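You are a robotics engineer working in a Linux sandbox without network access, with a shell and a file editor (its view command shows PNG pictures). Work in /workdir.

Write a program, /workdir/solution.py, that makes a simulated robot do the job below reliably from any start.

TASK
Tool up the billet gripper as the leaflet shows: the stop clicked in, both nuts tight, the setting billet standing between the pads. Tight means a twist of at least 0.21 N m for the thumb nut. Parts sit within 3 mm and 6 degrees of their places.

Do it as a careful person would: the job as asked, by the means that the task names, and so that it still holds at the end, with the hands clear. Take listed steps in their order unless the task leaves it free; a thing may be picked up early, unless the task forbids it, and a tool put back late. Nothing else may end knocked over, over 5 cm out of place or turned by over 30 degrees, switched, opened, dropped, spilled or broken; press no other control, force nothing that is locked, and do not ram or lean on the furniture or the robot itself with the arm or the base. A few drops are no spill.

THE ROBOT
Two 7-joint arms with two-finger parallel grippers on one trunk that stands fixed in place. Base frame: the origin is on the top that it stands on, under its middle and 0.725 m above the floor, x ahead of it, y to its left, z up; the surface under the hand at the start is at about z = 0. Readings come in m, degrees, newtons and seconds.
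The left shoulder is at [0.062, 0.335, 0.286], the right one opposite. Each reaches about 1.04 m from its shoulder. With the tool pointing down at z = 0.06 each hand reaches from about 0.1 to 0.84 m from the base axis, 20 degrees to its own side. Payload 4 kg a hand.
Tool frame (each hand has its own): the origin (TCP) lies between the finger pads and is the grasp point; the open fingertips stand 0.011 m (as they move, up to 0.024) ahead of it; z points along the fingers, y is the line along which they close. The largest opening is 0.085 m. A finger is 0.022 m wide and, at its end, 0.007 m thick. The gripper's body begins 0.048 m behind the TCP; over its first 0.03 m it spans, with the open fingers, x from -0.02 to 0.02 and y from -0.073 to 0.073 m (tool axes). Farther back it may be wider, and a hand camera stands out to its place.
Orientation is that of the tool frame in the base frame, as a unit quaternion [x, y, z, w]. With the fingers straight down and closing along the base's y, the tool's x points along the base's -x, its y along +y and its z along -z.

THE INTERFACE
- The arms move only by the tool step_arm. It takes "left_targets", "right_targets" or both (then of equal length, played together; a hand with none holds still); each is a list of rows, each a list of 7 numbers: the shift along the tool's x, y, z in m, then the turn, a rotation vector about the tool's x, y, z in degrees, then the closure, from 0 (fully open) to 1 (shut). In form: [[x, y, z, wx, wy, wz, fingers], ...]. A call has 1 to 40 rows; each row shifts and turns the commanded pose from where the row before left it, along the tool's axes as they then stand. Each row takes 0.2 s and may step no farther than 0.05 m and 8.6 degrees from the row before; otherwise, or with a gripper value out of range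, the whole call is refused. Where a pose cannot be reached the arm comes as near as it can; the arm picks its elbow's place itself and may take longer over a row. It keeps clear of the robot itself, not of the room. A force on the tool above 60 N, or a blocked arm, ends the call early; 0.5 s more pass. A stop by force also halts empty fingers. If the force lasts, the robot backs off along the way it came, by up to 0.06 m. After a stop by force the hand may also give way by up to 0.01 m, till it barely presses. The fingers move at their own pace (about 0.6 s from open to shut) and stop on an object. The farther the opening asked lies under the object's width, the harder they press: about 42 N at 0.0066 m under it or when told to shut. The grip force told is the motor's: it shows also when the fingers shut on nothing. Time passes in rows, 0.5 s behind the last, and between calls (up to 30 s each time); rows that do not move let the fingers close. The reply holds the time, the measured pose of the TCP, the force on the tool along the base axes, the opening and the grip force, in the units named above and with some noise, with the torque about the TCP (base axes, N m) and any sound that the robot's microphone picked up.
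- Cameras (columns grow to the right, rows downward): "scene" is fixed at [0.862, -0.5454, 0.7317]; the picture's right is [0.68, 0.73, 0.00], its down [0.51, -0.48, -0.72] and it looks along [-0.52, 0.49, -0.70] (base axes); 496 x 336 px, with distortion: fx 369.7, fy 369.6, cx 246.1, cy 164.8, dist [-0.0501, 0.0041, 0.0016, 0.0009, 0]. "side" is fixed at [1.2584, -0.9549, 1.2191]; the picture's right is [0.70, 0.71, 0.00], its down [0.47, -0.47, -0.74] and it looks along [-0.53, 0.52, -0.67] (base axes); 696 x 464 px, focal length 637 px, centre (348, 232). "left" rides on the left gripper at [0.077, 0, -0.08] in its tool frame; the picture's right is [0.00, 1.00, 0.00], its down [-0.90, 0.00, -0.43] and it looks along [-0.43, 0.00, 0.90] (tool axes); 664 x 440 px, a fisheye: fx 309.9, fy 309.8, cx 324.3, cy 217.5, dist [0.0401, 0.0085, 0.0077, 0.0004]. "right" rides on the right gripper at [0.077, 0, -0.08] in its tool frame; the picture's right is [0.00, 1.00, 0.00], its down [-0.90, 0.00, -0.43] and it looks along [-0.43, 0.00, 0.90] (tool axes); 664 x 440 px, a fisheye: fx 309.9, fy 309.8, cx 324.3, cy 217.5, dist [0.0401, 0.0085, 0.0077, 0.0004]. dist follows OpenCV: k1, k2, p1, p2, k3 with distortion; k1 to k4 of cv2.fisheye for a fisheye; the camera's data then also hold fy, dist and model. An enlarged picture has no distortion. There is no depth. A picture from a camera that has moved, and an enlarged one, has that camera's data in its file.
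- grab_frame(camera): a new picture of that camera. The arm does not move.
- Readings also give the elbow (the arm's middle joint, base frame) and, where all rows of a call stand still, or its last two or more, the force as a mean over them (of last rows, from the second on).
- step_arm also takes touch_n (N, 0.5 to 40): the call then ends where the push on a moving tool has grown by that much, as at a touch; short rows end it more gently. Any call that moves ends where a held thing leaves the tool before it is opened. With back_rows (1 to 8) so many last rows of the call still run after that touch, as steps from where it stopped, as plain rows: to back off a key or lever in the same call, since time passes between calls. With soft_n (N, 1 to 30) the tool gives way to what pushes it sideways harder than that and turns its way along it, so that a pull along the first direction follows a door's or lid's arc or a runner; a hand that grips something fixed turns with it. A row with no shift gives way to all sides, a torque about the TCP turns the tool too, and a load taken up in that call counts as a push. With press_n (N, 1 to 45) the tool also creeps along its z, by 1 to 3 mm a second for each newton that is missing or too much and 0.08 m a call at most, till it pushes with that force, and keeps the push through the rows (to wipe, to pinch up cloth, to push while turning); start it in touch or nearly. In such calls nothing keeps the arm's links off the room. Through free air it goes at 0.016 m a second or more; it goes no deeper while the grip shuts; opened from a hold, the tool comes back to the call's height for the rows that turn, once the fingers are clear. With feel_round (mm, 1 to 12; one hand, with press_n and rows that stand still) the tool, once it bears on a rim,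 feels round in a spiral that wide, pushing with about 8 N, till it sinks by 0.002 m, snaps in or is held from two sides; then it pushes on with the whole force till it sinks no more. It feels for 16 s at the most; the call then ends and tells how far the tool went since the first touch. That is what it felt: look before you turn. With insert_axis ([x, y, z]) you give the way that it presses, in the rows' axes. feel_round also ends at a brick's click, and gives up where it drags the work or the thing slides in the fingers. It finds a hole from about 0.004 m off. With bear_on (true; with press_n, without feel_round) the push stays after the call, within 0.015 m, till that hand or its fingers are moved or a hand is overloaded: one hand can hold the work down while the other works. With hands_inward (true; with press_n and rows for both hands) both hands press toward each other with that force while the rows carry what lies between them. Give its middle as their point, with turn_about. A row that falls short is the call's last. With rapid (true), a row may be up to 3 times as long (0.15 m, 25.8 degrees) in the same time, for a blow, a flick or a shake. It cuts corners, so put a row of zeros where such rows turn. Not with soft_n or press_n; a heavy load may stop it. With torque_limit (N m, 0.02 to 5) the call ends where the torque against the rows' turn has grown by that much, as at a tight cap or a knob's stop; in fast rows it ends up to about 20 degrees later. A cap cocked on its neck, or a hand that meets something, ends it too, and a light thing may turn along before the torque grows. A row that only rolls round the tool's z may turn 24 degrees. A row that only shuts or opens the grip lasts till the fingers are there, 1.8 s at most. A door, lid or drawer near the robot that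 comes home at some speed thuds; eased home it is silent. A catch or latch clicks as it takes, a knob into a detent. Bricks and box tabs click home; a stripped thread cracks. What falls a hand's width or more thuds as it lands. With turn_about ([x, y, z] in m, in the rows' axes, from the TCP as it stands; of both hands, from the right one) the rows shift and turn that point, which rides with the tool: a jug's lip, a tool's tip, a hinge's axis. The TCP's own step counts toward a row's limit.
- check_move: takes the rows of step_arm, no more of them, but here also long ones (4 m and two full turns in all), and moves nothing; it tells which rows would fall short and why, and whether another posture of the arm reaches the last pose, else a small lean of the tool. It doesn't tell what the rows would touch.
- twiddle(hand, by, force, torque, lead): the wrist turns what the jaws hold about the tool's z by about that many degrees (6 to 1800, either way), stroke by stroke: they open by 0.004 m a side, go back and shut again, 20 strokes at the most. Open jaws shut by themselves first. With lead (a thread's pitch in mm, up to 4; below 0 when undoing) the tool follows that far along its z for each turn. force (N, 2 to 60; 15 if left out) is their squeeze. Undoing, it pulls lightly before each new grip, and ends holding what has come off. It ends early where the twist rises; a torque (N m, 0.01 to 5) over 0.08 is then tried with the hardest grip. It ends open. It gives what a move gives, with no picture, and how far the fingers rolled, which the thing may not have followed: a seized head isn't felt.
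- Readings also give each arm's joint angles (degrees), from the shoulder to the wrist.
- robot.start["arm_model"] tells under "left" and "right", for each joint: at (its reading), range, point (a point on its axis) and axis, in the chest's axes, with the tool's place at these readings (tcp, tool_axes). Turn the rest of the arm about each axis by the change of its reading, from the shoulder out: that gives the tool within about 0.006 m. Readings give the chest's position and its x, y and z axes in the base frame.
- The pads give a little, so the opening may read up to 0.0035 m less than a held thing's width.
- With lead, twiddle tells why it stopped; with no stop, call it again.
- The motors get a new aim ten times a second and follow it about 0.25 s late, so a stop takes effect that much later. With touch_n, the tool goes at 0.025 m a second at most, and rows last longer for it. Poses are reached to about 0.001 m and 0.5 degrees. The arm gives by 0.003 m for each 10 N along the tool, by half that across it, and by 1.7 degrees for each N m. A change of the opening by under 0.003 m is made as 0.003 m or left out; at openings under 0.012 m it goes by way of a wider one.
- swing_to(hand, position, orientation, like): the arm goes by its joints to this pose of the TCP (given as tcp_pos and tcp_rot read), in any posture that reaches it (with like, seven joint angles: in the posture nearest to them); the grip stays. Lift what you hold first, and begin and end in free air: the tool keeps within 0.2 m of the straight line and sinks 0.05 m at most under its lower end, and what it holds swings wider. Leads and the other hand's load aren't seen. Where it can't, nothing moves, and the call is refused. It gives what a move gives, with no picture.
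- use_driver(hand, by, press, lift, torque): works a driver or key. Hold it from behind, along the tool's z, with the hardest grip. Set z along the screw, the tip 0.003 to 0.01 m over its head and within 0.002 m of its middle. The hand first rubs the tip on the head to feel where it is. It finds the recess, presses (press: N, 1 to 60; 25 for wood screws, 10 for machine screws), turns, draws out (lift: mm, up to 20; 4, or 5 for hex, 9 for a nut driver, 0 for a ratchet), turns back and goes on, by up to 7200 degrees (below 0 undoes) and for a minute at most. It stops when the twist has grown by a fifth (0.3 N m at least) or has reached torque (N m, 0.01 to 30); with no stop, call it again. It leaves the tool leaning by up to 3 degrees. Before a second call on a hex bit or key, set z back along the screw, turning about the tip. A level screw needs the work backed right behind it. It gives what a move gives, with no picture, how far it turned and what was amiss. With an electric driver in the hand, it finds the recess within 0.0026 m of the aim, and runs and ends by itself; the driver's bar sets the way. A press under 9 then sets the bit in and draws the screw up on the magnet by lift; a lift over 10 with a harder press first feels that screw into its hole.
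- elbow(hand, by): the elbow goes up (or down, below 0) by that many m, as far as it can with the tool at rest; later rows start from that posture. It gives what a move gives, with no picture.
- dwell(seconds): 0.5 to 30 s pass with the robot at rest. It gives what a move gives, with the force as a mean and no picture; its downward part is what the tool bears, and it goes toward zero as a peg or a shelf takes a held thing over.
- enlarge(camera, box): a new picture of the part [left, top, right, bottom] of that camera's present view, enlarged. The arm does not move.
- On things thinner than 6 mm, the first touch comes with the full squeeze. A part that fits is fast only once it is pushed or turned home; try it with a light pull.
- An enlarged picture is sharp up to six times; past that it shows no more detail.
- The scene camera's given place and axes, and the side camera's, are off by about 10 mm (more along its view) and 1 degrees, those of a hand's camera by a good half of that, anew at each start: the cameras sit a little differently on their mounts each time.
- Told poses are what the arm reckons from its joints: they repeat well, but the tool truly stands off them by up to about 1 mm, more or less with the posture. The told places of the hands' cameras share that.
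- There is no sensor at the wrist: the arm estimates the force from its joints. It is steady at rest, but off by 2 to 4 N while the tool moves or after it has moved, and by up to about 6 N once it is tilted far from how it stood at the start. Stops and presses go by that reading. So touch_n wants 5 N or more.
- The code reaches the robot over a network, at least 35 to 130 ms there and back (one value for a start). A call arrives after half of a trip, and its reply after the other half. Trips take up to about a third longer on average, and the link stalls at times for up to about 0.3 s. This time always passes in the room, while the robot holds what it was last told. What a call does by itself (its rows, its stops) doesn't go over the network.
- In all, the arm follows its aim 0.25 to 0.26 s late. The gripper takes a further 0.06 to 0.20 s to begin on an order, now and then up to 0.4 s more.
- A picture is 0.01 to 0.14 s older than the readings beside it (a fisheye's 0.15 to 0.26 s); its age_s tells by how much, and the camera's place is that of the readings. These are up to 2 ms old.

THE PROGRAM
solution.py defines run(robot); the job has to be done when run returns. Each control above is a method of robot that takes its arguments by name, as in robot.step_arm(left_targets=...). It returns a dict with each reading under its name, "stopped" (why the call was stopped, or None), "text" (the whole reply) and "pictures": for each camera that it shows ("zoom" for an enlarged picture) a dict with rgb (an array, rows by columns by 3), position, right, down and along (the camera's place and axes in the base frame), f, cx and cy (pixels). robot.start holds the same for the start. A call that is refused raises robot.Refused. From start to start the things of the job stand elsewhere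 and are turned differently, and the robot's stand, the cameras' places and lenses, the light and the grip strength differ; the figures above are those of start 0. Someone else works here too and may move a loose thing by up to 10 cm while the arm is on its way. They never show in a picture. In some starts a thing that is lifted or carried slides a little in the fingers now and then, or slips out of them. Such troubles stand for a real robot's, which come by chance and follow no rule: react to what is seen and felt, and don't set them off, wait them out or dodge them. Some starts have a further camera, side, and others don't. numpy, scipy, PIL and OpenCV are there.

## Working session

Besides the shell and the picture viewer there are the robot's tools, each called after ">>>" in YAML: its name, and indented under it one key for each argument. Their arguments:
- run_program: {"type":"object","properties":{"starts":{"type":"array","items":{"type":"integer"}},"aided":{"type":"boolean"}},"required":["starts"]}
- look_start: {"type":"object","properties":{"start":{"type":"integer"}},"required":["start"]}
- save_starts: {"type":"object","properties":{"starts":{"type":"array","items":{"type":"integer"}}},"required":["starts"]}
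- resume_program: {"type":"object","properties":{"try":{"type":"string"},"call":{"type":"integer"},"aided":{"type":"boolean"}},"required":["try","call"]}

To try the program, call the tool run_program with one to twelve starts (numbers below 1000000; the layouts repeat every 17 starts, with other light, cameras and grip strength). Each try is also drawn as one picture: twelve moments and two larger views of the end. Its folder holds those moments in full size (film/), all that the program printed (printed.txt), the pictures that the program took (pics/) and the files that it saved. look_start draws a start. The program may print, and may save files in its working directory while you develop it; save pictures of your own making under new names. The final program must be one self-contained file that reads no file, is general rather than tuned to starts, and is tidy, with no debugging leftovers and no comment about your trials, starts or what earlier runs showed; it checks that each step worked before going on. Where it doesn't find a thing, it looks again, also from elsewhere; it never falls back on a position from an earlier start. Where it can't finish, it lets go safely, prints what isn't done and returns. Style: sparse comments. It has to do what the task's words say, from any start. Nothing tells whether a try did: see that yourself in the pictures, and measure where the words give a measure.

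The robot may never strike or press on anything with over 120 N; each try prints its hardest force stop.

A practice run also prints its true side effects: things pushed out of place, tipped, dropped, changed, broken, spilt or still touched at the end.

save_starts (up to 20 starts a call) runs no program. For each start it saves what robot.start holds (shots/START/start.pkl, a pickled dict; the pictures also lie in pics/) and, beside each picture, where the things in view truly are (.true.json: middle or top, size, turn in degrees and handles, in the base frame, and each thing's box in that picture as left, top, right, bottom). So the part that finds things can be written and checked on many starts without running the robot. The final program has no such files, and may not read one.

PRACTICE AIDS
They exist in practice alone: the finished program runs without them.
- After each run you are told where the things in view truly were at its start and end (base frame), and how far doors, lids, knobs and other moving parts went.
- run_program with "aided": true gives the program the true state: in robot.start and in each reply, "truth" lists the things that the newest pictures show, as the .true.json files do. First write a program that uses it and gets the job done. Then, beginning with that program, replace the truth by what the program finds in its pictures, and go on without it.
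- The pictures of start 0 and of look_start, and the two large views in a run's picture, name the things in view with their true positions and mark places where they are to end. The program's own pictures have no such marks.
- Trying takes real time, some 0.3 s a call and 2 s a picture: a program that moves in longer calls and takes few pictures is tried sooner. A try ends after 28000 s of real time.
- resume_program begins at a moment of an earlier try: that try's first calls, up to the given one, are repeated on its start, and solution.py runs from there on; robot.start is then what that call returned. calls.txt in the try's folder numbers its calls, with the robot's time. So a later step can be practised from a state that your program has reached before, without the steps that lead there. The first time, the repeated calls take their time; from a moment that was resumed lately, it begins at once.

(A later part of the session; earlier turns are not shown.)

```bash
cd /workdir && cat src/a_geom.py src/b_parts.py
```

```text
"""Tools up the billet gripper: end stop, fingers, thumb nuts, jaw pads and setting billet."""
from contextlib import suppress
from dataclasses import dataclass, field, replace
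from functools import cached_property, lru_cache
from itertools import chain, islice, product

import cv2
import numpy as np
from scipy.ndimage import distance_transform_edt
from scipy.sparse.csgraph import dijkstra
from scipy.spatial import ConvexHull
from scipy.spatial.transform import Rotation

MM = 0.001
DEG = np.pi / 180
UP = np.array([0.0, 0.0, 1.0])
norm = np.linalg.norm


# ---------------------------------------------------------------- poses

def pose(position=(0, 0, 0), rotation=np.eye(3)):
    T = np.eye(4)
    T[:3, :3], T[:3, 3] = rotation, position
    return T


def turn(axis, degrees):
    i, j = {'x': (1, 2), 'y': (2, 0), 'z': (0, 1)}[axis]
    T = np.eye(4)
    T[i, i] = T[j, j] = np.cos(degrees * DEG)
    T[j, i] = np.sin(degrees * DEG)
    T[i, j] = -T[j, i]
    return T


def inv(T):
    return pose(-T[:3, :3].T @ T[:3, 3], T[:3, :3].T)


def apply(T, points):
    return points @ T[:3, :3].T + T[:3, 3]


def shifted(T, shift):
    return pose(T[:3, 3] + shift, T[:3, :3])


def nudged(T, step):
    return pose(T[:3, 3] + step[:3], Rotation.from_rotvec(step[3:]).as_matrix() @ T[:3, :3])


def offset(A, B):
    """The shift and the turn, in base axes, that lead from pose A to pose B."""
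    return np.r_[B[:3, 3] - A[:3, 3], Rotation.from_matrix(B[:3, :3] @ A[:3, :3].T).as_rotvec()]


def apart(A, B):
    step = offset(A, B)
    return norm(step[:3]), norm(step[3:]) / DEG


def within(A, B, millimetres, degrees):
    distance, angle = apart(A, B)
    return distance < millimetres * MM and angle < degrees


def spread(millimetres, degrees):
    return np.r_[np.ones(3) * millimetres * MM, np.ones(3) * degrees * DEG]


def unit(v):
    return v / np.maximum(norm(v, axis=-1, keepdims=True), 1e-12)


# ---------------------------------------------------------------- shapes

def box(x0, x1, y0, y1, z0, z1):
    return np.array(list(product((x0, x1), (y0, y1), (z0, z1)))) * MM


def lathe(profile, x=0, y=0, sides=32):
    angles = np.arange(sides) * 2 * np.pi / sides
    return np.array([(x + r * np.cos(a), y + r * np.sin(a), z) for r, z in profile for a in angles]) * MM


def rounded_bar(core, profile):
    angles = np.radians([(90 * k + 45, 90 * k + a) for k in range(4) for a in np.linspace(0, 90, 5)])
    return np.array([(core * np.sign(np.cos(c)) + r * np.cos(a), core * np.sign(np.sin(c)) + r * np.sin(a), z)
                     for r, z in profile for c, a in angles]) * MM


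class Shape:
    """A union of convex solids, with sample points along its edges and round its holes."""

    def __init__(self, solids, holes=(), spacing=1.5 * MM):
        self.solids = solids
        self.corners = np.vstack(solids)
        self.radius = norm(self.corners, axis=1).max()
        hulls = [ConvexHull(solid) for solid in solids]
        planes = [np.unique(hull.equations.round(7), axis=0) for hull in hulls]
        self.planes = np.vstack(planes)
        self.first = np.cumsum([0] + [len(p) for p in planes[:-1]])
        edges = [(*hull.points[np.delete(hull.simplices[f], k)], hull.equations[f, :3], hull.equations[g, :3])
                 for hull in hulls for (f, k), g in np.ndenumerate(hull.neighbors)
                 if f < g and hull.equations[f, :3] @ hull.equations[g, :3] < 0.9999]
        samples = self._sample(edges, spacing)
        samples = samples[~self._seams(samples)]
        rims = [(a, b, UP, -UP) for rim in holes for a, b in zip(rim, np.roll(rim, 1, axis=0))]
        if rims:
            samples = np.concatenate([samples, self._sample(rims, spacing)])
        self.points, self.tangents, self.left, self.right = samples.transpose(1, 0, 2)
        self.sharp = (self.left * self.right).sum(1) < 0.85
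        probes = np.vstack([self.corners, self.points])
        self.probes = probes[np.unique((probes / max(3 * MM, spacing)).round(), axis=0, return_index=True)[1]]

    @staticmethod
    def _sample(edges, spacing):
        samples = []
        for a, b, left, right in edges:
            n = max(1, round(norm(b - a) / spacing))
            samples += [(a + (b - a) * (i + 0.5) / n, unit(b - a), left, right) for i in range(n)]
        return np.array(samples)

    def _seams(self, samples):
        points, tangents, left, right = samples.transpose(1, 0, 2)
        across = np.cross(tangents, left)
        filled = sum(self.distance(points + 0.05 * MM * (np.cos(a) * left + np.sin(a) * across)) < 0
                     for a in np.radians(np.arange(15, 360, 30)))
        return np.where((left * right).sum(1) < 0.85, filled % 6 == 0, filled > 6)

    def distance(self, points):
        heights = points @ self.planes[:, :3].T + self.planes[:, 3]
        return np.maximum.reduceat(heights, self.first, axis=1).min(1)

    def gap(self, T, other, other_T):
        relative = inv(other_T) @ T
        rough = other.distance(relative[None, :3, 3])[0] - self.radius
        if rough > 0.05:
            return rough
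        gap = other.distance(apply(relative, self.probes)).min()
        return gap if gap > 0.05 else min(gap, self.distance(apply(inv(relative), other.probes)).min())

    def hides(self, eye, points, grown=-0.02 * MM):
        at_eye = self.planes[:, :3] @ eye + self.planes[:, 3] - grown
        rate = (points - eye) @ self.planes[:, :3].T
        rate[np.abs(rate) < 1e-12] = 1e-12
        crossing = -at_eye / rate
        enters = np.maximum.reduceat(np.where(rate < 0, crossing, 0), self.first, axis=1)
        leaves = np.minimum.reduceat(np.where(rate > 0, crossing, 1), self.first, axis=1)
        return (enters < leaves).any(1)

    def edges_seen(self, eye):
        sight = eye - self.points
        left, right = (sight * self.left).sum(1) > 0, (sight * self.right).sum(1) > 0
        index = np.flatnonzero(np.where(self.sharp, left | right, left != right))
        return index[~self.hides(eye, self.points[index])]


# ---------------------------------------------------------------- the things of the job (mm)

@dataclass(eq=False)
class Kind:
    name: str
    colour: str
    shape: Shape
    bulk: Shape
    middle: float = 0.0           # height at which its colour is looked for
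    period: float = 360           # turn about its own axis after which it looks the same; 0 if round
    reversible: bool = False      # looks the same upside down
    downs: tuple = ()             # (side it can rest on, regrips from there to upright), upright first
    holds: tuple = ()             # (middle, closing axis, width, depth of the fingertips, use)

    @property
    def centre(self):
        return (self.bulk.corners.min(0) + self.bulk.corners.max(0)) / 2

    @property
    def height(self):
        return self.shape.corners[:, 2].max()

    @property
    def size(self):
        return norm(self.shape.corners - self.centre, axis=1).max()

    def attitudes(self):
        """Evenly spread turns of the part about its centre."""
        tilts = np.arccos(np.linspace(1, -1, 100)[:51 if self.reversible else 100]) / DEG
        return [turn('z', 137.5 * i) @ turn('y', tilt) @ turn('z', spin) @ pose(-self.centre)
                for i, tilt in enumerate(tilts) for spin in range(0, self.period or 1, 18)]

    def rest(self, index):
        R = Rotation.align_vectors([-UP], [self.downs[index][0]])[0].as_matrix()
        corners = self.shape.corners @ R.T
        low, high = corners.min(0), corners.max(0)
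        return pose(-np.r_[(low + high)[:2] / 2, low[2]], R)

    def regrips(self, T):
        return min(self.downs, key=lambda down: T[2, :3] @ unit(np.array(down[0])))[1]

    def twins(self):
        spins = [turn('z', a) for a in range(0, 360, self.period or 15)]
        flip = pose(UP * self.height) @ turn('x', 180)
        return spins + [S @ flip for S in spins if self.reversible]


@dataclass(eq=False)
class Thing:
    kind: Kind
    T: np.ndarray = None
    mounted: bool = False
    lost_at: np.ndarray = None
    failed: list = field(default_factory=list)    # tool poses at which it could not be gripped

    @property
    def centre(self):
        return apply(self.T, self.kind.centre)

    def lose(self):
        self.lost_at, self.T = self.centre * [1, 1, 0], None


SIDES = (1, -1)
X, Y, Z = (1, 0, 0), (0, 1, 0), (0, 0, 1)
UPRIGHT = ((0, 0, -1), 0)
MOUNTING, MOVING, MAKESHIFT = range(3)

BODY = Kind(
    'gripper body', 'grey',
    Shape([box(-105, 105, -30, 30, 11.2, 55.05), lathe([(55, 0), (55, 10.4)], sides=48)]
          + [box(26.25 * s, 101.85 * s, -19.8, 19.8, 54, 64.9) for s in SIDES]
          + [lathe([(4, 60), (4, 90.1), (3, 91.1)], 85 * s, sides=16) for s in SIDES]
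          + [lathe([(2.85, 60), (2.85, 73.2), (1.85, 74.2)], 58 * s, sides=16) for s in SIDES],
          [lathe([(8.45, 55.05)])]),
    Shape([box(-105, 105, -30, 30, 11, 55), lathe([(56, 0), (56, 15)], sides=12)]
          + [box(26 * s, 102 * s, -20, 20, 54, 65) for s in SIDES]
          + [box(81 * s, 89 * s, -4, 4, 60, 91) for s in SIDES]
          + [box(64 * s, 77 * s, -43, 43, 22, 38) for s in SIDES]),
    middle=0.05, period=180)
LEAFLET = Kind(
    'leaflet', 'grey',
    Shape([np.vstack([box(-210, 210, -96.5, -95, 0, 0.1), box(-210, 210, 44, 45.5, 264, 264.1)])], spacing=6 * MM),
    Shape([np.vstack([box(-211, 211, -98, 97, 0, 1), box(-211, 211, 42, 48, 264, 266)])], spacing=10 * MM))
FINGER = Kind(
    'gripper finger', 'blue',
    Shape([box(-37.6, 37.6, -19, 19, 0, 11.7), box(17.6, 25.5, -19, 19, 0, 51.6)]
          + [box(17.6, 37.6, 11.5 * s, 19 * s, 0, 51.6) for s in SIDES]
          + [box(33.6, 37.6, 6.7 * s, 19 * s, 0, 51.6) for s in SIDES],
          [lathe([(r, z)], x) for x, r in ((-22.65, 4.5), (4.4, 3.35)) for z in (0, 11.7)]),
    Shape([box(-37.5, 37.5, -19, 19, 0, 12), box(17.5, 37.5, -19, 19, 0, 52)]),
    middle=0.012, downs=(UPRIGHT, (X, 1), (Y, 1), ((0, -1, 0), 1), ((10, 0, 3), 1), ((-40, 0, 55), 2)),
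    holds=(((25, 0, 36), Y, 38, 14, MOUNTING), ((8, 0, 10), Y, 38, 6, MOVING), ((-10, 0, 10), Y, 38, 6, MOVING),
           *(((27.5, y, 38), X, 20, 12, MOVING) for y in (0, 10, -10)),
           ((26, 0, 25.8), Z, 51.6, 6, MAKESHIFT), ((-8, 0, 5.85), Z, 11.7, 6, MAKESHIFT)))
PAD = Kind(
    'jaw pad', 'yellow',
    Shape([box(-7.75, -0.7, -22, 22, 0, 53.5), box(-7.75, 11.5, -6.1, 6.1, 0, 53.5), box(4.2, 11.5, -11.1, 11.1, 0, 53.5)]
          + [box(-11.5, -0.7, 17.75 * s, 22 * s, 0, 53.5) for s in SIDES]),
    Shape([box(-11.5, -0.7, -22, 22, 0, 54), box(-7.75, 11.5, -11, 11, 0, 54)]),
    middle=0.025, reversible=True, downs=(UPRIGHT, ((-1, 0, 0), 1), (X, 1), ((10.9, 12.2, 0), 2)),
    holds=(((-5, 0, 42), Y, 44, 10, MOUNTING), ((-5, 0, 27), Y, 44, 6, MOVING), ((0, 0, 27), Z, 54, 8, MOVING),
           *(((1.9, y, 40), X, 19.3, 12, MOVING) for y in (0, 4, -4))))
BILLET = Kind(
    'setting billet', 'grey',
    Shape([rounded_bar(11.1, [(3.15, 0), (5.45, 2.3), (5.45, 77.7), (3.15, 80)])]),
    Shape([box(-16.5, 16.5, -16.5, 16.5, 0, 80)]),
    middle=0.03, period=90, reversible=True, downs=(UPRIGHT, (X, 1)),
    holds=(((0, 0, 70), Y, 33, 9, MOUNTING), ((0, 0, 44), Y, 33, 10, MOVING), ((0, 0, 40), Z, 80, 6, MAKESHIFT)))
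STOP = Kind(
    'end stop', 'grey',
    Shape([lathe([(12.1, 12), (12.1, 29), (11.1, 30)]), lathe([(7.3, 0), (7.3, 20)])]),
    Shape([lathe([(12.3, 12), (12.3, 30)], sides=12), lathe([(8, 0), (8, 20)], sides=8)]),
    middle=0.022, period=0, downs=(UPRIGHT, (X, 1), (Z, 2)),
    holds=(((0, 0, 22), Y, 24, 7, MOUNTING), ((0, 0, 15), Z, 30, 6, MAKESHIFT)))
NUT = Kind(
    'thumb nut', 'grey',
    Shape([lathe([(14.65, 5.1), (14.65, 17)]), lathe([(9.15, 0), (9.15, 10)])], [lathe([(4.2, z)]) for z in (0, 17)]),
    Shape([lathe([(14.9, 5), (14.9, 17)], sides=12), lathe([(9.5, 0), (9.5, 10)], sides=8)]),
    middle=0.016, period=0, downs=(UPRIGHT, (X, 1), (Z, 2)),
    holds=(((0, 0, 11), Y, 29, 7.5, MOUNTING), ((0, 0, 8.5), Z, 17, 7, MAKESHIFT)))
TRAY = Kind('scrap tray', 'red', None, Shape([box(-115, 115, -115, 115, 0, 32)], spacing=10 * MM))
STAND = Kind('robot stand', 'grey', None, Shape(
    [lathe([(54, 0), (54, 80)], sides=12), box(-110, 68, -33, 33, 75, 110),
     np.vstack([box(-25, 20, -20, 20, 100, 101), box(-265, -220, -20, 20, 1000, 1001)])]
    + [lathe([(52, 0), (52, 340)], 60, 330 * s, sides=12) for s in SIDES], spacing=15 * MM))


@dataclass(eq=False)
class Seat:
    """Where a part belongs on the body, how far above that it meets its guide, and the parts that guide it."""
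    kind: Kind
    place: np.ndarray
    entry: float
    guides: tuple = ()
    proud: float = 0.0    # how far above its place it stands until it is pressed or screwed home
    part: Thing = None
    done: bool = False

    def target(self, body):
        T = body.T @ self.place
        shifts = [offset(T, guide.part.T @ inv(guide.place) @ self.place) for guide in self.guides]
        return nudged(T, np.mean(shifts, axis=0)) if shifts else T

    def take(self, part, T):
        self.part, part.mounted, part.T = part, True, T

    def vacate(self):
        part, self.part, self.done = self.part, None, False
        part.mounted = False
        return part


def leaflet_order():
    def place(side, x, z, yaw=0):
        return turn('z', side) @ pose((x * MM, 0, z * MM)) @ turn('z', yaw)

    fingers = [Seat(FINGER, place(side, 62.5, 65, 180), 26 * MM) for side in (0, 180)]
    nuts = [Seat(NUT, place(side, 85, 77), 14 * MM, proud=8.5 * MM) for side in (0, 180)]
    pads = [Seat(PAD, place(side, 25.15, 77), 40 * MM, (finger,)) for side, finger in zip((0, 180), fingers)]
    return [Seat(STOP, place(0, 0, 43), 12 * MM, proud=2 * MM), *fingers, *nuts, *pads,
            Seat(BILLET, place(0, 0, 73), 58 * MM, tuple(pads))]


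def fingertip(width):
    """How far the fingertips stand ahead of the TCP at this opening."""
    return np.sqrt(0.0575 ** 2 - (width / 2 - 0.0055) ** 2) - 0.033


@lru_cache(maxsize=None)
def jaws_shape(millimetres):
    h, t = millimetres / 2, fingertip(millimetres * MM) / MM
    solids = [box(-20, 20, -42, 42, -98, -48)]
    for s in SIDES:
        links = [(h, t - 38), (h + 14, t - 38), (h + 32, t - 45), (66 + h / 4, -68), (66 + h / 4, -95), (8, -80)]
        solids += [box(-11, 11, s * h, s * (h + 7), t - 38, t), box(-8, 8, s * h, s * (h + 13), t - 40, t - 6),
                   np.array([(19.5 * x, s * y, z) for x in SIDES for y, z in links]) * MM]
    return Shape(solids, spacing=5 * MM)


WRIST = Shape([lathe([(41, -98), (41, -310)], sides=8), box(58, 102, -19, 19, -122, -66),
               box(30, 86, -47, 47, -176, -138)], spacing=10 * MM)
```

```bash
cd /workdir && cat src/c_vision.py
```

```text
# ---------------------------------------------------------------- seeing

def ramp(value, low, high):
    return np.clip((value - low) / (high - low), 0, 1)


def chroma(rgb):
    level = np.log(cv2.GaussianBlur(rgb.astype(np.float32), (0, 0), 0.8) + 15)
    return level[..., [0, 2]] - level[..., [1]]


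def bench_tint(pictures):
    values = np.vstack([chroma(p['rgb'])[::4, ::4].reshape(-1, 2) for p in pictures])
    return np.median(values[(values.sum(1) < -0.17) & (np.abs(values).max(1) < 0.35)], axis=0)


def lookup(image, uv):
    uv = uv.astype(np.float32)
    return cv2.remap(image, uv[..., 0], uv[..., 1], cv2.INTER_LINEAR, borderMode=cv2.BORDER_REPLICATE)


@dataclass
class Lens:
    """What is learnt about the hand camera: how it sits off its told place, and its colour cast."""
    mount: np.ndarray
    tint: np.ndarray = None


class View:
    def __init__(self, picture, lens, tool, width):
        self.picture, self.lens = picture, lens
        axes = np.array([picture['right'], picture['down'], picture['along']]).T
        self.told = pose(picture['position'], Rotation.from_matrix(axes).as_matrix())
        self.jaws = (jaws_shape(round(width / MM)), tool)
        self.size = np.array(picture['rgb'].shape[1::-1])
        tones = cv2.GaussianBlur(np.sqrt(picture['rgb'].astype(np.float32) + 10), (0, 0), 0.8)
        self.tones = 3 * tones - 2 * tones.mean(2, keepdims=True)
        self._colours = None

    @property
    def T(self):
        return self.told @ self.lens.mount

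    @property
    def eye(self):
        return self.T[:3, 3]

    def colour(self, name):
        if self._colours is None:
            r, b = np.moveaxis(chroma(self.picture['rgb']) - self.lens.tint, 2, 0)
            maps = {'blue': ramp(b - r, 0.2, 0.4), 'yellow': ramp(-b, 0.12, 0.28) * ramp(r - b, 0.2, 0.3),
                    'red': ramp(r + b, 0.5, 0.7) * ramp(r, 0.4, 0.5)}
            rest = np.clip(1 - sum(maps.values()), 0, 1)
            maps['grey'] = rest * ramp(r + b, 0.08, 0.2)
            maps['bench'] = rest - maps['grey']
            self._colours = {key: value.astype(np.float32) for key, value in maps.items()}
        return self._colours[name]

    def project(self, points, told=False):
        p = self.picture
        local = apply(inv(self.told if told else self.T), points)
        if p.get('model') == 'fisheye':
            angle = np.arctan2(norm(local[..., :2], axis=-1, keepdims=True), local[..., 2:])
            flat = unit(local[..., :2]) * angle * np.polyval([*p['dist'][::-1], 1], angle ** 2)
        else:
            flat = local[..., :2] / np.maximum(local[..., 2:], 1e-4)
        return flat * [p['f'], p.get('fy', p['f'])] + [p['cx'], p['cy']]

    def scale(self, point):
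        return self.picture['f'] / norm(point - self.eye)

    def hidden(self, points, blockers, grown):
        flat, covered = points.reshape(-1, 3), np.zeros(points.size // 3, bool)
        rays = unit(flat - self.eye)
        for shape, T in blockers:
            near = norm(np.cross(rays, T[:3, 3] - self.eye), axis=1) < shape.radius + 2 * abs(grown)
            if near.any():
                covered[near] |= shape.hides(apply(inv(T), self.eye), apply(inv(T), flat[near]), grown)
        return covered.reshape(points.shape[:-1])

    def sees(self, points, blockers=(), grown=0.0):
        uv = self.project(points)
        inside = ((uv > 4) & (uv < self.size - 5)).all(-1) & (unit(points - self.eye) @ self.T[:3, 2] > 0.5)
        return inside & ~self.hidden(points, [self.jaws], 1.5 * MM) & ~self.hidden(points, blockers, grown)

    def evidence(self, colour, points, things):
        """+1 where a colour shows that no known thing explains, -1 where it is missing, 0 where unknown."""
        value = (2 * lookup(self.colour(colour), self.project(points)) - 1) * self.sees(points)
        ground = self.eye + (points - self.eye) * self.eye[2] / (self.eye[2] - points[..., 2:])
        for thing in things:
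            covered = self.hidden(ground, [(thing.kind.bulk, thing.T)], MM)
            value[covered] = np.clip(value[covered], -0.2, 0 if thing.kind.colour == colour or thing.kind is LEAFLET else 1)
        return value

    def rays(self):
        """The direction in which each pixel of a fisheye picture looks."""
        p, angles = self.picture, np.linspace(0, 1.6, 200)
        flat = (np.dstack(np.meshgrid(*map(np.arange, self.size))) - [p['cx'], p['cy']]) / p['f']
        angle = np.interp(norm(flat, axis=2), angles * np.polyval([*p['dist'][::-1], 1], angles ** 2), angles)
        return np.dstack([unit(flat) * np.sin(angle)[..., None], np.cos(angle)]) @ self.T[:3, :3].T

    def edges_near(self, uv, normals, reach):
        """Offset and strength (0 to 1) of the likeliest picture edge along each normal."""
        steps = np.arange(-int(reach) - 4, int(reach) + 5)
        line = uv[:, None] + steps[:, None] * normals[:, None]
        along = normals[:, None, ::-1] * [1, -1]
        profile = sum(lookup(self.tones, line + k * along) for k in range(-2, 3)) / 5
        slope = norm(profile[:, 2:] - profile[:, :-2], axis=2)
        before, here, after = slope[:, :-2], slope[:, 1:-1], slope[:, 2:]
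        strength = np.maximum(here - 0.25, 0) / (here + 0.25) * ((here > before) & (here >= after))
        best = np.arange(len(uv)), (strength * np.exp(-(steps[2:-2] / reach) ** 2)).argmax(1)
        fraction = (before - after)[best] / (2 * (before - 2 * here + after)[best] - 1e-9)
        return steps[2:-2][best[1]] + np.clip(fraction, -0.5, 0.5), np.minimum(2.5 * strength[best], 1)


def edge_errors(shape, T, view, reach, blockers):
    """Visible edge points, the directions across them, how far the picture's edges lie off, and weights."""
    index = shape.edges_seen(apply(inv(T), view.eye))
    index = index[::1 + len(index) // 700]
    index = index[view.sees(apply(T, shape.points[index]), blockers, -0.3 * MM)]
    points, tangents = apply(T, shape.points[index]), shape.tangents[index] @ T[:3, :3].T
    across = np.cross(tangents, unit(points - view.eye))
    keep = norm(across, axis=1) > 0.3
    if keep.sum() < 12:
        return None
    points, tangents, across = points[keep], tangents[keep], unit(across[keep])
    uv = view.project(points)
    normals = unit(view.project(points + 1e-4 * tangents) - uv)[:, ::-1] * [1, -1]
    gain = ((view.project(points + 1e-4 * across) - uv) * normals).sum(1) / 1e-4
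    found, strength = view.edges_near(uv, normals, max(1.5, reach * np.abs(gain).mean()))
    return points, across, found / gain, strength


def track(shape, T, views, reaches, doubt, frame=None, blockers=(), lens_doubt=None):
    """Fits a shape's edges to the pictures. doubt is how far T may be off, in the axes of frame.

    With lens_doubt the camera's mount is fitted too. Returns the pose and the share of edges found.
    """
    frame = pose(T[:3, 3]) if frame is None else frame
    lens, start = views[0].lens, inv(frame) @ T
    mount, state, score = lens.mount, np.zeros(12), 0.0
    prior = np.diag(np.r_[doubt, spread(1e-4, 1e-4) if lens_doubt is None else lens_doubt] ** -2.0)
    for reach in np.array(reaches) * MM:
        rows = []
        for view in views:
            found = edge_errors(shape, T, view, reach, blockers)
            if found is not None:
                points, across, error, strength = found
                blocks = [s * np.c_[across @ F[:3, :3], np.cross(points - F[:3, 3], across) @ F[:3, :3]]
                          for s, F in ((1, frame), (-1, view.T))]
                grain = max(0.45 / view.scale(points.mean(0)), 0.1 * MM)
                rows.append(np.c_[blocks[0], blocks[1], error, strength, np.full(len(error), grain)])
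        if not rows:
            return T, 0.0
        rows = np.vstack(rows)
        J, (error, strength, grain) = rows[:, :12], rows[:, 12:].T
        width, step = np.maximum(grain, reach / 3), np.zeros(12)
        for _ in range(5):
            weight = 0.3 * strength / (width ** 2 + (error - J @ step) ** 2)
            step = np.linalg.solve(J.T * weight @ J + prior, J.T @ (weight * error) - prior @ state)
        state += step
        T = frame @ nudged(np.eye(4), state[:6]) @ start
        if lens_doubt is not None:
            lens.mount = mount @ nudged(np.eye(4), state[6:])
        score = float(np.mean(strength * (np.abs(error - J @ step) < 1.5 * grain + 0.15 * MM)))
    return T, score


def best_fit(fits):
    return max(fits, key=lambda fit: fit[1])


def plane_grid(centre, half, cell, height):
    steps = np.arange(-round(half / cell), round(half / cell) + 1) * cell
    x, y = np.meshgrid(centre[0] + steps, centre[1] + steps)
    return np.stack([x, y, np.full(x.shape, height)], axis=2)


def peaks(values, count, gap):
    values, found = values.astype(np.float32), []
    for _ in range(count):
        row, column = np.unravel_index(values.argmax(), values.shape)
        found.append((values[row, column], row, column))
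        cv2.circle(values, (int(column), int(row)), gap, -1e9, -1)
    return found


def match_rectangles(values, grid, rectangles, yaws, count):
    """The places and turns at which weighted rectangles (x0, x1, y0, y1, weight) fit a map best."""
    cell = grid[0, 1, 0] - grid[0, 0, 0]
    half = int(1.3 * np.abs(np.array(rectangles)[:, :4]).max() / cell)
    scores = []
    for yaw in yaws:
        x, y, _ = np.moveaxis(apply(turn('z', -yaw), plane_grid((0, 0), half * cell, cell, 0)), 2, 0)
        template = np.zeros(x.shape, np.float32)
        for x0, x1, y0, y1, weight in rectangles:
            template[(x > x0) & (x < x1) & (y > y0) & (y < y1)] = weight
        scores.append(cv2.filter2D(values.astype(np.float32), -1, template, borderType=cv2.BORDER_CONSTANT))
    scores = np.array(scores)
    return [pose(grid[r, c] * [1, 1, 0]) @ turn('z', yaws[scores[:, r, c].argmax()])
            for _, r, c in peaks(scores.max(0), count, 8)]


def match_outline(kind, rest, views, near, radius, things):
    """Resting poses near a place whose outlines cover most of the kind's colour, best first."""
    cell, half = 1.5 * MM, 0.06
    height = near[2] + apply(rest, kind.bulk.corners)[:, 2].mean()
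    grid = plane_grid(near, radius + half, cell, height)
    maps = [view.evidence(kind.colour, grid, things).astype(np.float32) for view in views]
    n, found = round(half / cell), []
    for yaw in range(0, max(1, kind.period) if abs(rest[2, 2]) > 0.99 else 360, 10):
        T, total = pose(near) @ turn('z', yaw) @ rest, 0
        for view, values in zip(views, maps):
            template = np.zeros((2 * n + 1, 2 * n + 1), np.float32)
            for solid in kind.shape.solids:
                rays = apply(T, solid) - view.eye
                flat = (view.eye + rays * (height - view.eye[2]) / rays[:, 2:] - near)[:, :2] / cell + n
                cv2.fillConvexPoly(template, cv2.convexHull((16 * flat).astype(np.int32)), 1.0, shift=4)
            total = total + cv2.matchTemplate(values, template, cv2.TM_CCORR)
        value, row, column = peaks(total, 1, 1)[0]
        found.append((value, shifted(T, (grid[row + n, column + n] - near) * [1, 1, 0])))
    best = [f for i, f in enumerate(found) if f[0] >= max(found[i - 1][0], found[(i + 1) % len(found)][0])]
    return [T for _, T in sorted(best, key=lambda f: -f[0])[:3]]


class Strange:
    """The edges of one colour in a view that no known thing explains, sorted into eight directions."""

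    def __init__(self, view, colour, bench):
        self.view, self.known = view, bench.screens()
        dx, dy = (cv2.Sobel(view.tones, -1, *order) for order in ((1, 0), (0, 1)))
        edges = cv2.Canny((16 * dx).astype(np.int16), (16 * dy).astype(np.int16), 19, 38, L2gradient=True)
        for shape, T in self.known:
            points = apply(T, shape.points[shape.edges_seen(apply(inv(T), view.eye))])
            for uv in view.project(points[view.sees(points, self.known, -0.3 * MM)]):
                cv2.circle(edges, uv.round().astype(int).tolist(), 2, 0, -1)
        self.edges = (edges > 0) & (cv2.dilate(view.colour(colour), np.ones((5, 5))) > 0.5)
        rays = view.rays()[self.edges]
        ground = view.eye + rays * view.eye[2] / np.maximum(-rays[:, 2:], 0.1)
        clutter = [view.jaws] + bench.solids(bench.body, *bench.parts)
        self.edges[self.edges] = bench.on_top(ground, 0.01) & ~view.hidden(ground, clutter, 4 * MM)
        doubled = np.arctan2(2 * (dx * dy).sum(2), (dx ** 2 - dy ** 2).sum(2))
        self.distances = np.float32([distance_transform_edt(~self.edges | (np.cos(doubled - k * np.pi / 4) < 0.7)) for k in range(8)])

    def cells(self, points):
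        return self.view.project(points).round().astype(int) @ [1, self.view.size[0]]

    def density(self, points, size):
        blurred = cv2.GaussianBlur(np.float32(self.edges), (0, 0), size * self.view.scale(self.view.eye * [1, 1, 0]))
        return blurred.take(self.cells(points), mode='clip')

    def outline(self, shape, T, count):
        """Some visible edge points of a shape, their cells in the distance maps, and the lengths they stand for."""
        index = shape.edges_seen(apply(inv(T), self.view.eye))
        some = index[np.linspace(0, len(index) - 1, count).astype(int)]
        points = apply(T, shape.points[some])
        du, dv = (self.view.project(points + 1e-4 * shape.tangents[some] @ T[:3, :3].T) - self.view.project(points)).T
        direction = np.round(np.arctan2(-du, dv) * 8 / np.pi).astype(int) % 8
        return points, self.cells(points) + direction * self.edges.size, np.hypot(du, dv) * len(index)

    def match(self, kind, attitudes, centres):
        """How well the kind's edges fit, for each attitude and each centre."""
        near = centres.mean(0)
        closeness = np.exp(-0.5 * (self.distances / float((MM + 0.05 * kind.size) * self.view.scale(near))) ** 2) - 0.3
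        shifts = (self.cells(centres) - self.cells(near))[:, None]
        outlines = (self.outline(kind.shape, pose(near) @ attitude, 60) for attitude in attitudes)
        return np.array([closeness.take(shifts + cells, mode='clip') @ lengths for _, cells, lengths in outlines])

    def hits(self, shape, T):
        points, cells, _ = self.outline(shape, T, 200)
        return self.distances.take(cells[self.view.sees(points, self.known, -0.3 * MM)]) < 1.5


def best_views(views, point, blockers):
    return sorted((v for v in views if v.sees(point[None], blockers)[0]), key=lambda v: -v.scale(point))[:4]


def fit_part(kind, guess, views, doubt, blockers):
    T, score = track(kind.shape, guess, views, (4, 3, 2, 1.2, 0.7), doubt, pose(Thing(kind, guess).centre), blockers)
    return T, score * ramp(coloured_share(Thing(kind, T), views, blockers) or 0, 0.1, 0.5)


def coloured_share(thing, views, blockers=()):
    """The share of a thing's visible inside that has its colour, or None if it is out of sight."""
    solid = thing.kind.bulk.solids[0]
    points = apply(thing.T, np.vstack([solid.mean(0) + k * (solid - solid.mean(0)) for k in (0.3, 0.55, 0.8)]))
    values = [value for v in views
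              for value in lookup(v.colour(thing.kind.colour), v.project(points)[None])[0][v.sees(points, blockers, 2 * MM)]]
    return np.mean(values) if len(values) > 0.6 * len(points) else None


ON_BENCH = np.array([20 * MM, 20 * MM, 0.3 * MM, 0.02 * DEG, 0.02 * DEG, 20 * DEG])


class Bench:
    """Where everything stands, as far as the pictures tell."""

    def __init__(self):
        self.body, self.leaflet, self.tray = Thing(BODY), Thing(LEAFLET), Thing(TRAY)
        self.stand = Thing(STAND, np.eye(4))
        self.parts = [Thing(kind) for kind in (FINGER, FINGER, PAD, PAD, BILLET, STOP, NUT, NUT)]
        self.low, self.high = np.array([-0.1, -0.6]), np.array([1.1, 0.6])
        self.wall = None

    def things(self, *without):
        every = [self.stand, self.body, self.leaflet, self.tray] + self.parts
        return [t for t in every if t.T is not None and t not in without]

    def solids(self, *without):
        return [(t.kind.bulk, t.T) for t in self.things(*without)]

    def screens(self, *without):
        return [(t.kind.shape if t in self.parts or t is self.body else t.kind.bulk, t.T) for t in self.things(*without)]

    @staticmethod
    def grid(height):
        return plane_grid((0.5, 0), 0.62, 5 * MM, height)

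    def on_top(self, points, margin=0.0):
        return ((points[..., :2] >= self.low + margin) & (points[..., :2] <= self.high - margin)).all(-1)

    def colour_maps(self, views, colour, height, things=()):
        grid = self.grid(height)
        return grid, np.array([view.evidence(colour, grid, things) for view in views])

    def find_body(self, views):
        """Finds the body and, with it, how the camera sits on its mount."""
        grid, maps = self.colour_maps(views, 'grey', BODY.middle)
        mean = maps.sum(0) / np.maximum(np.abs(maps).sum(0), 2)
        guesses = match_rectangles(mean, grid, [(-0.135, 0.135, -0.065, 0.065, -0.6), (-0.105, 0.105, -0.033, 0.033, 1)],
                                   np.arange(0, 180, 4), 3)
        lens, best = views[0].lens, (0.0, None, np.eye(4))
        for guess, along in product(guesses, (0, 10, -10, 20, -20)):
            lens.mount = pose(UP * along * MM)
            T, score = track(BODY.shape, guess, views, (9, 7, 5, 4, 3, 2, 1.5), ON_BENCH, lens_doubt=spread(8, 0.7))
            log('body', along, T[:3, 3] / MM, score)  #dbg
            best = max(best, (score, T, lens.mount), key=lambda b: b[0])
            if score > 0.65:
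                break
        lens.mount = best[2]
        self.body.T = best[1] if best[0] > 0.45 else None
        return self.body.T is not None

    def find_surroundings(self, views):
        grid, maps = self.colour_maps(views, 'bench', 0)
        bare = cv2.morphologyEx((maps.max(0) > 0.5).astype(np.uint8), cv2.MORPH_OPEN, np.ones((3, 3), np.uint8))
        labels = cv2.connectedComponents(bare)[1]
        top = grid[labels == np.bincount(labels[bare > 0]).argmax()][:, :2]
        self.low, self.high = np.percentile(top, [0.2, 99.8], axis=0)
        on_top = self.on_top(grid)
        covered = np.where(maps.max(0) > 0.5, -1, maps.min(0) < -0.5) * on_top
        guesses = match_rectangles(covered, grid, [(-0.25, 0.25, -0.14, -0.03, -1), (-0.21, 0.21, -0.097, 0.05, 1)],
                                   np.arange(0, 360, 3), 4)
        fits = [track(LEAFLET.shape, T @ pose((x, 0, 0)), views, (16, 12, 8, 5, 3), ON_BENCH * [1, 1, 2, 10, 10, 1])
                for T in guesses for x in (-0.03, 0, 0.03)]
        T, score = best_fit(fits)
        log('leaflet', T[:3, 3] / MM, [round(f[1], 2) for f in fits], self.low, self.high)  #dbg
        if score > 0.3:
            self.leaflet.T = T
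            axis = np.abs(T[:2, 1]).argmax()
            self.wall = (axis, self.high[axis])
        grid, maps = self.colour_maps(views, 'red', 0.02)
        red = (maps.sum(0) > 0.9) & on_top
        if red.sum() > 300:
            self.tray.T = match_rectangles(np.sign(maps.sum(0)) * on_top, grid, [(-0.095, 0.095, -0.095, 0.095, 1)], [0], 1)[0]

    def identify(self, part, views, near, radius, rests):
        """The best fitting resting pose of a part near a place, and its score."""
        kind, blockers = part.kind, self.screens(part)
        views = best_views(views, near + UP * kind.middle, blockers)
        if not views:
            return None, 0.0
        guesses = [T for i in rests for T in match_outline(kind, kind.rest(i), views, near, radius, self.things(part))]
        T, score = best_fit(fit_part(kind, guess, views, ON_BENCH, blockers) for guess in guesses)
        if kind.period and score > 0.3:
            guesses = [nudged(T, np.r_[0, 0, 0, UP * yaw * DEG]) for yaw in (0, 8, -8, 18, -18)]
            return best_fit(fit_part(kind, guess, views, ON_BENCH, blockers) for guess in guesses)
        return T, score

    def spots(self, kind, views):
        """Places on the bench where the kind's colour shows and no known thing stands."""
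        grid, maps = self.colour_maps(views, kind.colour, kind.middle, self.things())
        mean = cv2.GaussianBlur(maps.sum(0) / (np.abs(maps).sum(0) + 0.5), (0, 0), 1.2)
        standing_out = (mean - cv2.GaussianBlur(mean, (0, 0), 8)) * (mean > 0) * self.on_top(grid, 0.025)
        standing_out[norm(grid - self.body.centre, axis=2) > 0.58] = 0
        return [grid[r, c] * [1, 1, 0] for value, r, c in peaks(standing_out, 10, 8) if value > 0.5]

    def missing(self):
        return [part for part in self.parts if part.T is None]

    def loose(self, kind):
        return [part for part in self.parts if part.kind is kind and part.T is not None and not part.mounted]

    def forget_moved(self, views):
        for part in self.parts:
            if part.T is not None and not part.mounted:
                share = coloured_share(part, [v for v in views if norm(v.eye - part.centre) < 0.35], self.solids(part))
                if share is not None and share < 0.2:
                    log('gone', part.kind.name, fmt(part.T), share)  #dbg
                    part.lose()

    def find_parts(self, views, fallen=False, least=0.5):
        for kind in dict.fromkeys(p.kind for p in self.missing()):
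            missing = [p for p in self.missing() if p.kind is kind]
            rests = range(len(kind.downs) if fallen else 1)
            fits = [self.identify(missing[0], views, spot, 0.03, rests) for spot in self.spots(kind, views)]
            log(kind.name, [(T[:2, 3].round(3).tolist(), round(float(s), 2)) for T, s in fits if s > 0.3])  #dbg
            for T, score in sorted(fits, key=lambda fit: -fit[1]):
                if missing and score > least and all(norm(t.centre - Thing(kind, T).centre) > 0.025 for t in self.things()):
                    missing.pop().T = T

    def could_rest(self, kind, T):
        points = apply(T, kind.shape.probes)
        gaps = np.min([shape.distance(apply(inv(S), points)) for shape, S in self.screens()] + [points[:, 2]], axis=0)
        return gaps.min() < 5 * MM and np.mean(gaps < -3 * MM) < 0.15

    def find_stray(self, part, views):
        """Looks for a part that lies on or leans against other things, in any attitude."""
        kind, screens = part.kind, self.screens()
        points = np.vstack([self.grid(z)[::2, ::2].reshape(-1, 3) for z in np.arange(0.012, 0.18, 0.015)])
        room = np.min([shape.distance(apply(inv(T), points)) for shape, T in self.solids()], axis=0)
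        points = points[self.on_top(points, 0.03) & (room > 4 * MM) & (np.minimum(room, points[:, 2]) < kind.size)]
        strange = {view: Strange(view, kind.colour, self) for view in views}
        seen = np.array([view.sees(points, self.solids()) & (norm(points - view.eye, axis=1) < 0.5) for view in views])
        merit = (seen * np.sqrt([s.density(points, kind.size / 2) for s in strange.values()])).sum(0) / (seen.sum(0) + 1)
        best = (None, 0.55)
        for _ in range(30):
            near = points[merit.argmax()]
            chosen = best_views(views, near, screens)
            if merit.max() > 0.08 and len(chosen) > 1 and best[1] < 0.7:
                attitudes = kind.attitudes()
                centres = np.vstack([plane_grid(near, 0.8 * kind.size, 0.1 * kind.size, near[2] + dz).reshape(-1, 3)
                                     for dz in np.arange(-24, 25, 8) * MM])
                scores = sum(strange[view].match(kind, attitudes, centres) for view in chosen)
                fits = [(pose(centres[scores[i].argmax()]) @ attitudes[i], 0) for i in np.argsort(-scores.max(1))[:16]]
                for _ in range(2):
                    fits = sorted((fit_part(kind, T, chosen, spread(10, 15), screens) for T, _ in fits), key=lambda fit: -fit[1])[:5]
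                fits = [(T, np.sqrt(score * np.concatenate([strange[view].hits(kind.shape, T) for view in chosen]).mean()))
                        for T, score in fits if score > 0.4 and self.could_rest(kind, T)]
                if fits: log('stray', kind.name, near / MM, merit.max(), fmt(best_fit(fits)[0]), best_fit(fits)[1])  #dbg
                best = best_fit([best] + fits)
            merit[norm((points - near) * [1, 1, 0.6], axis=1) < kind.size] = 0
        part.T = best[0]
```

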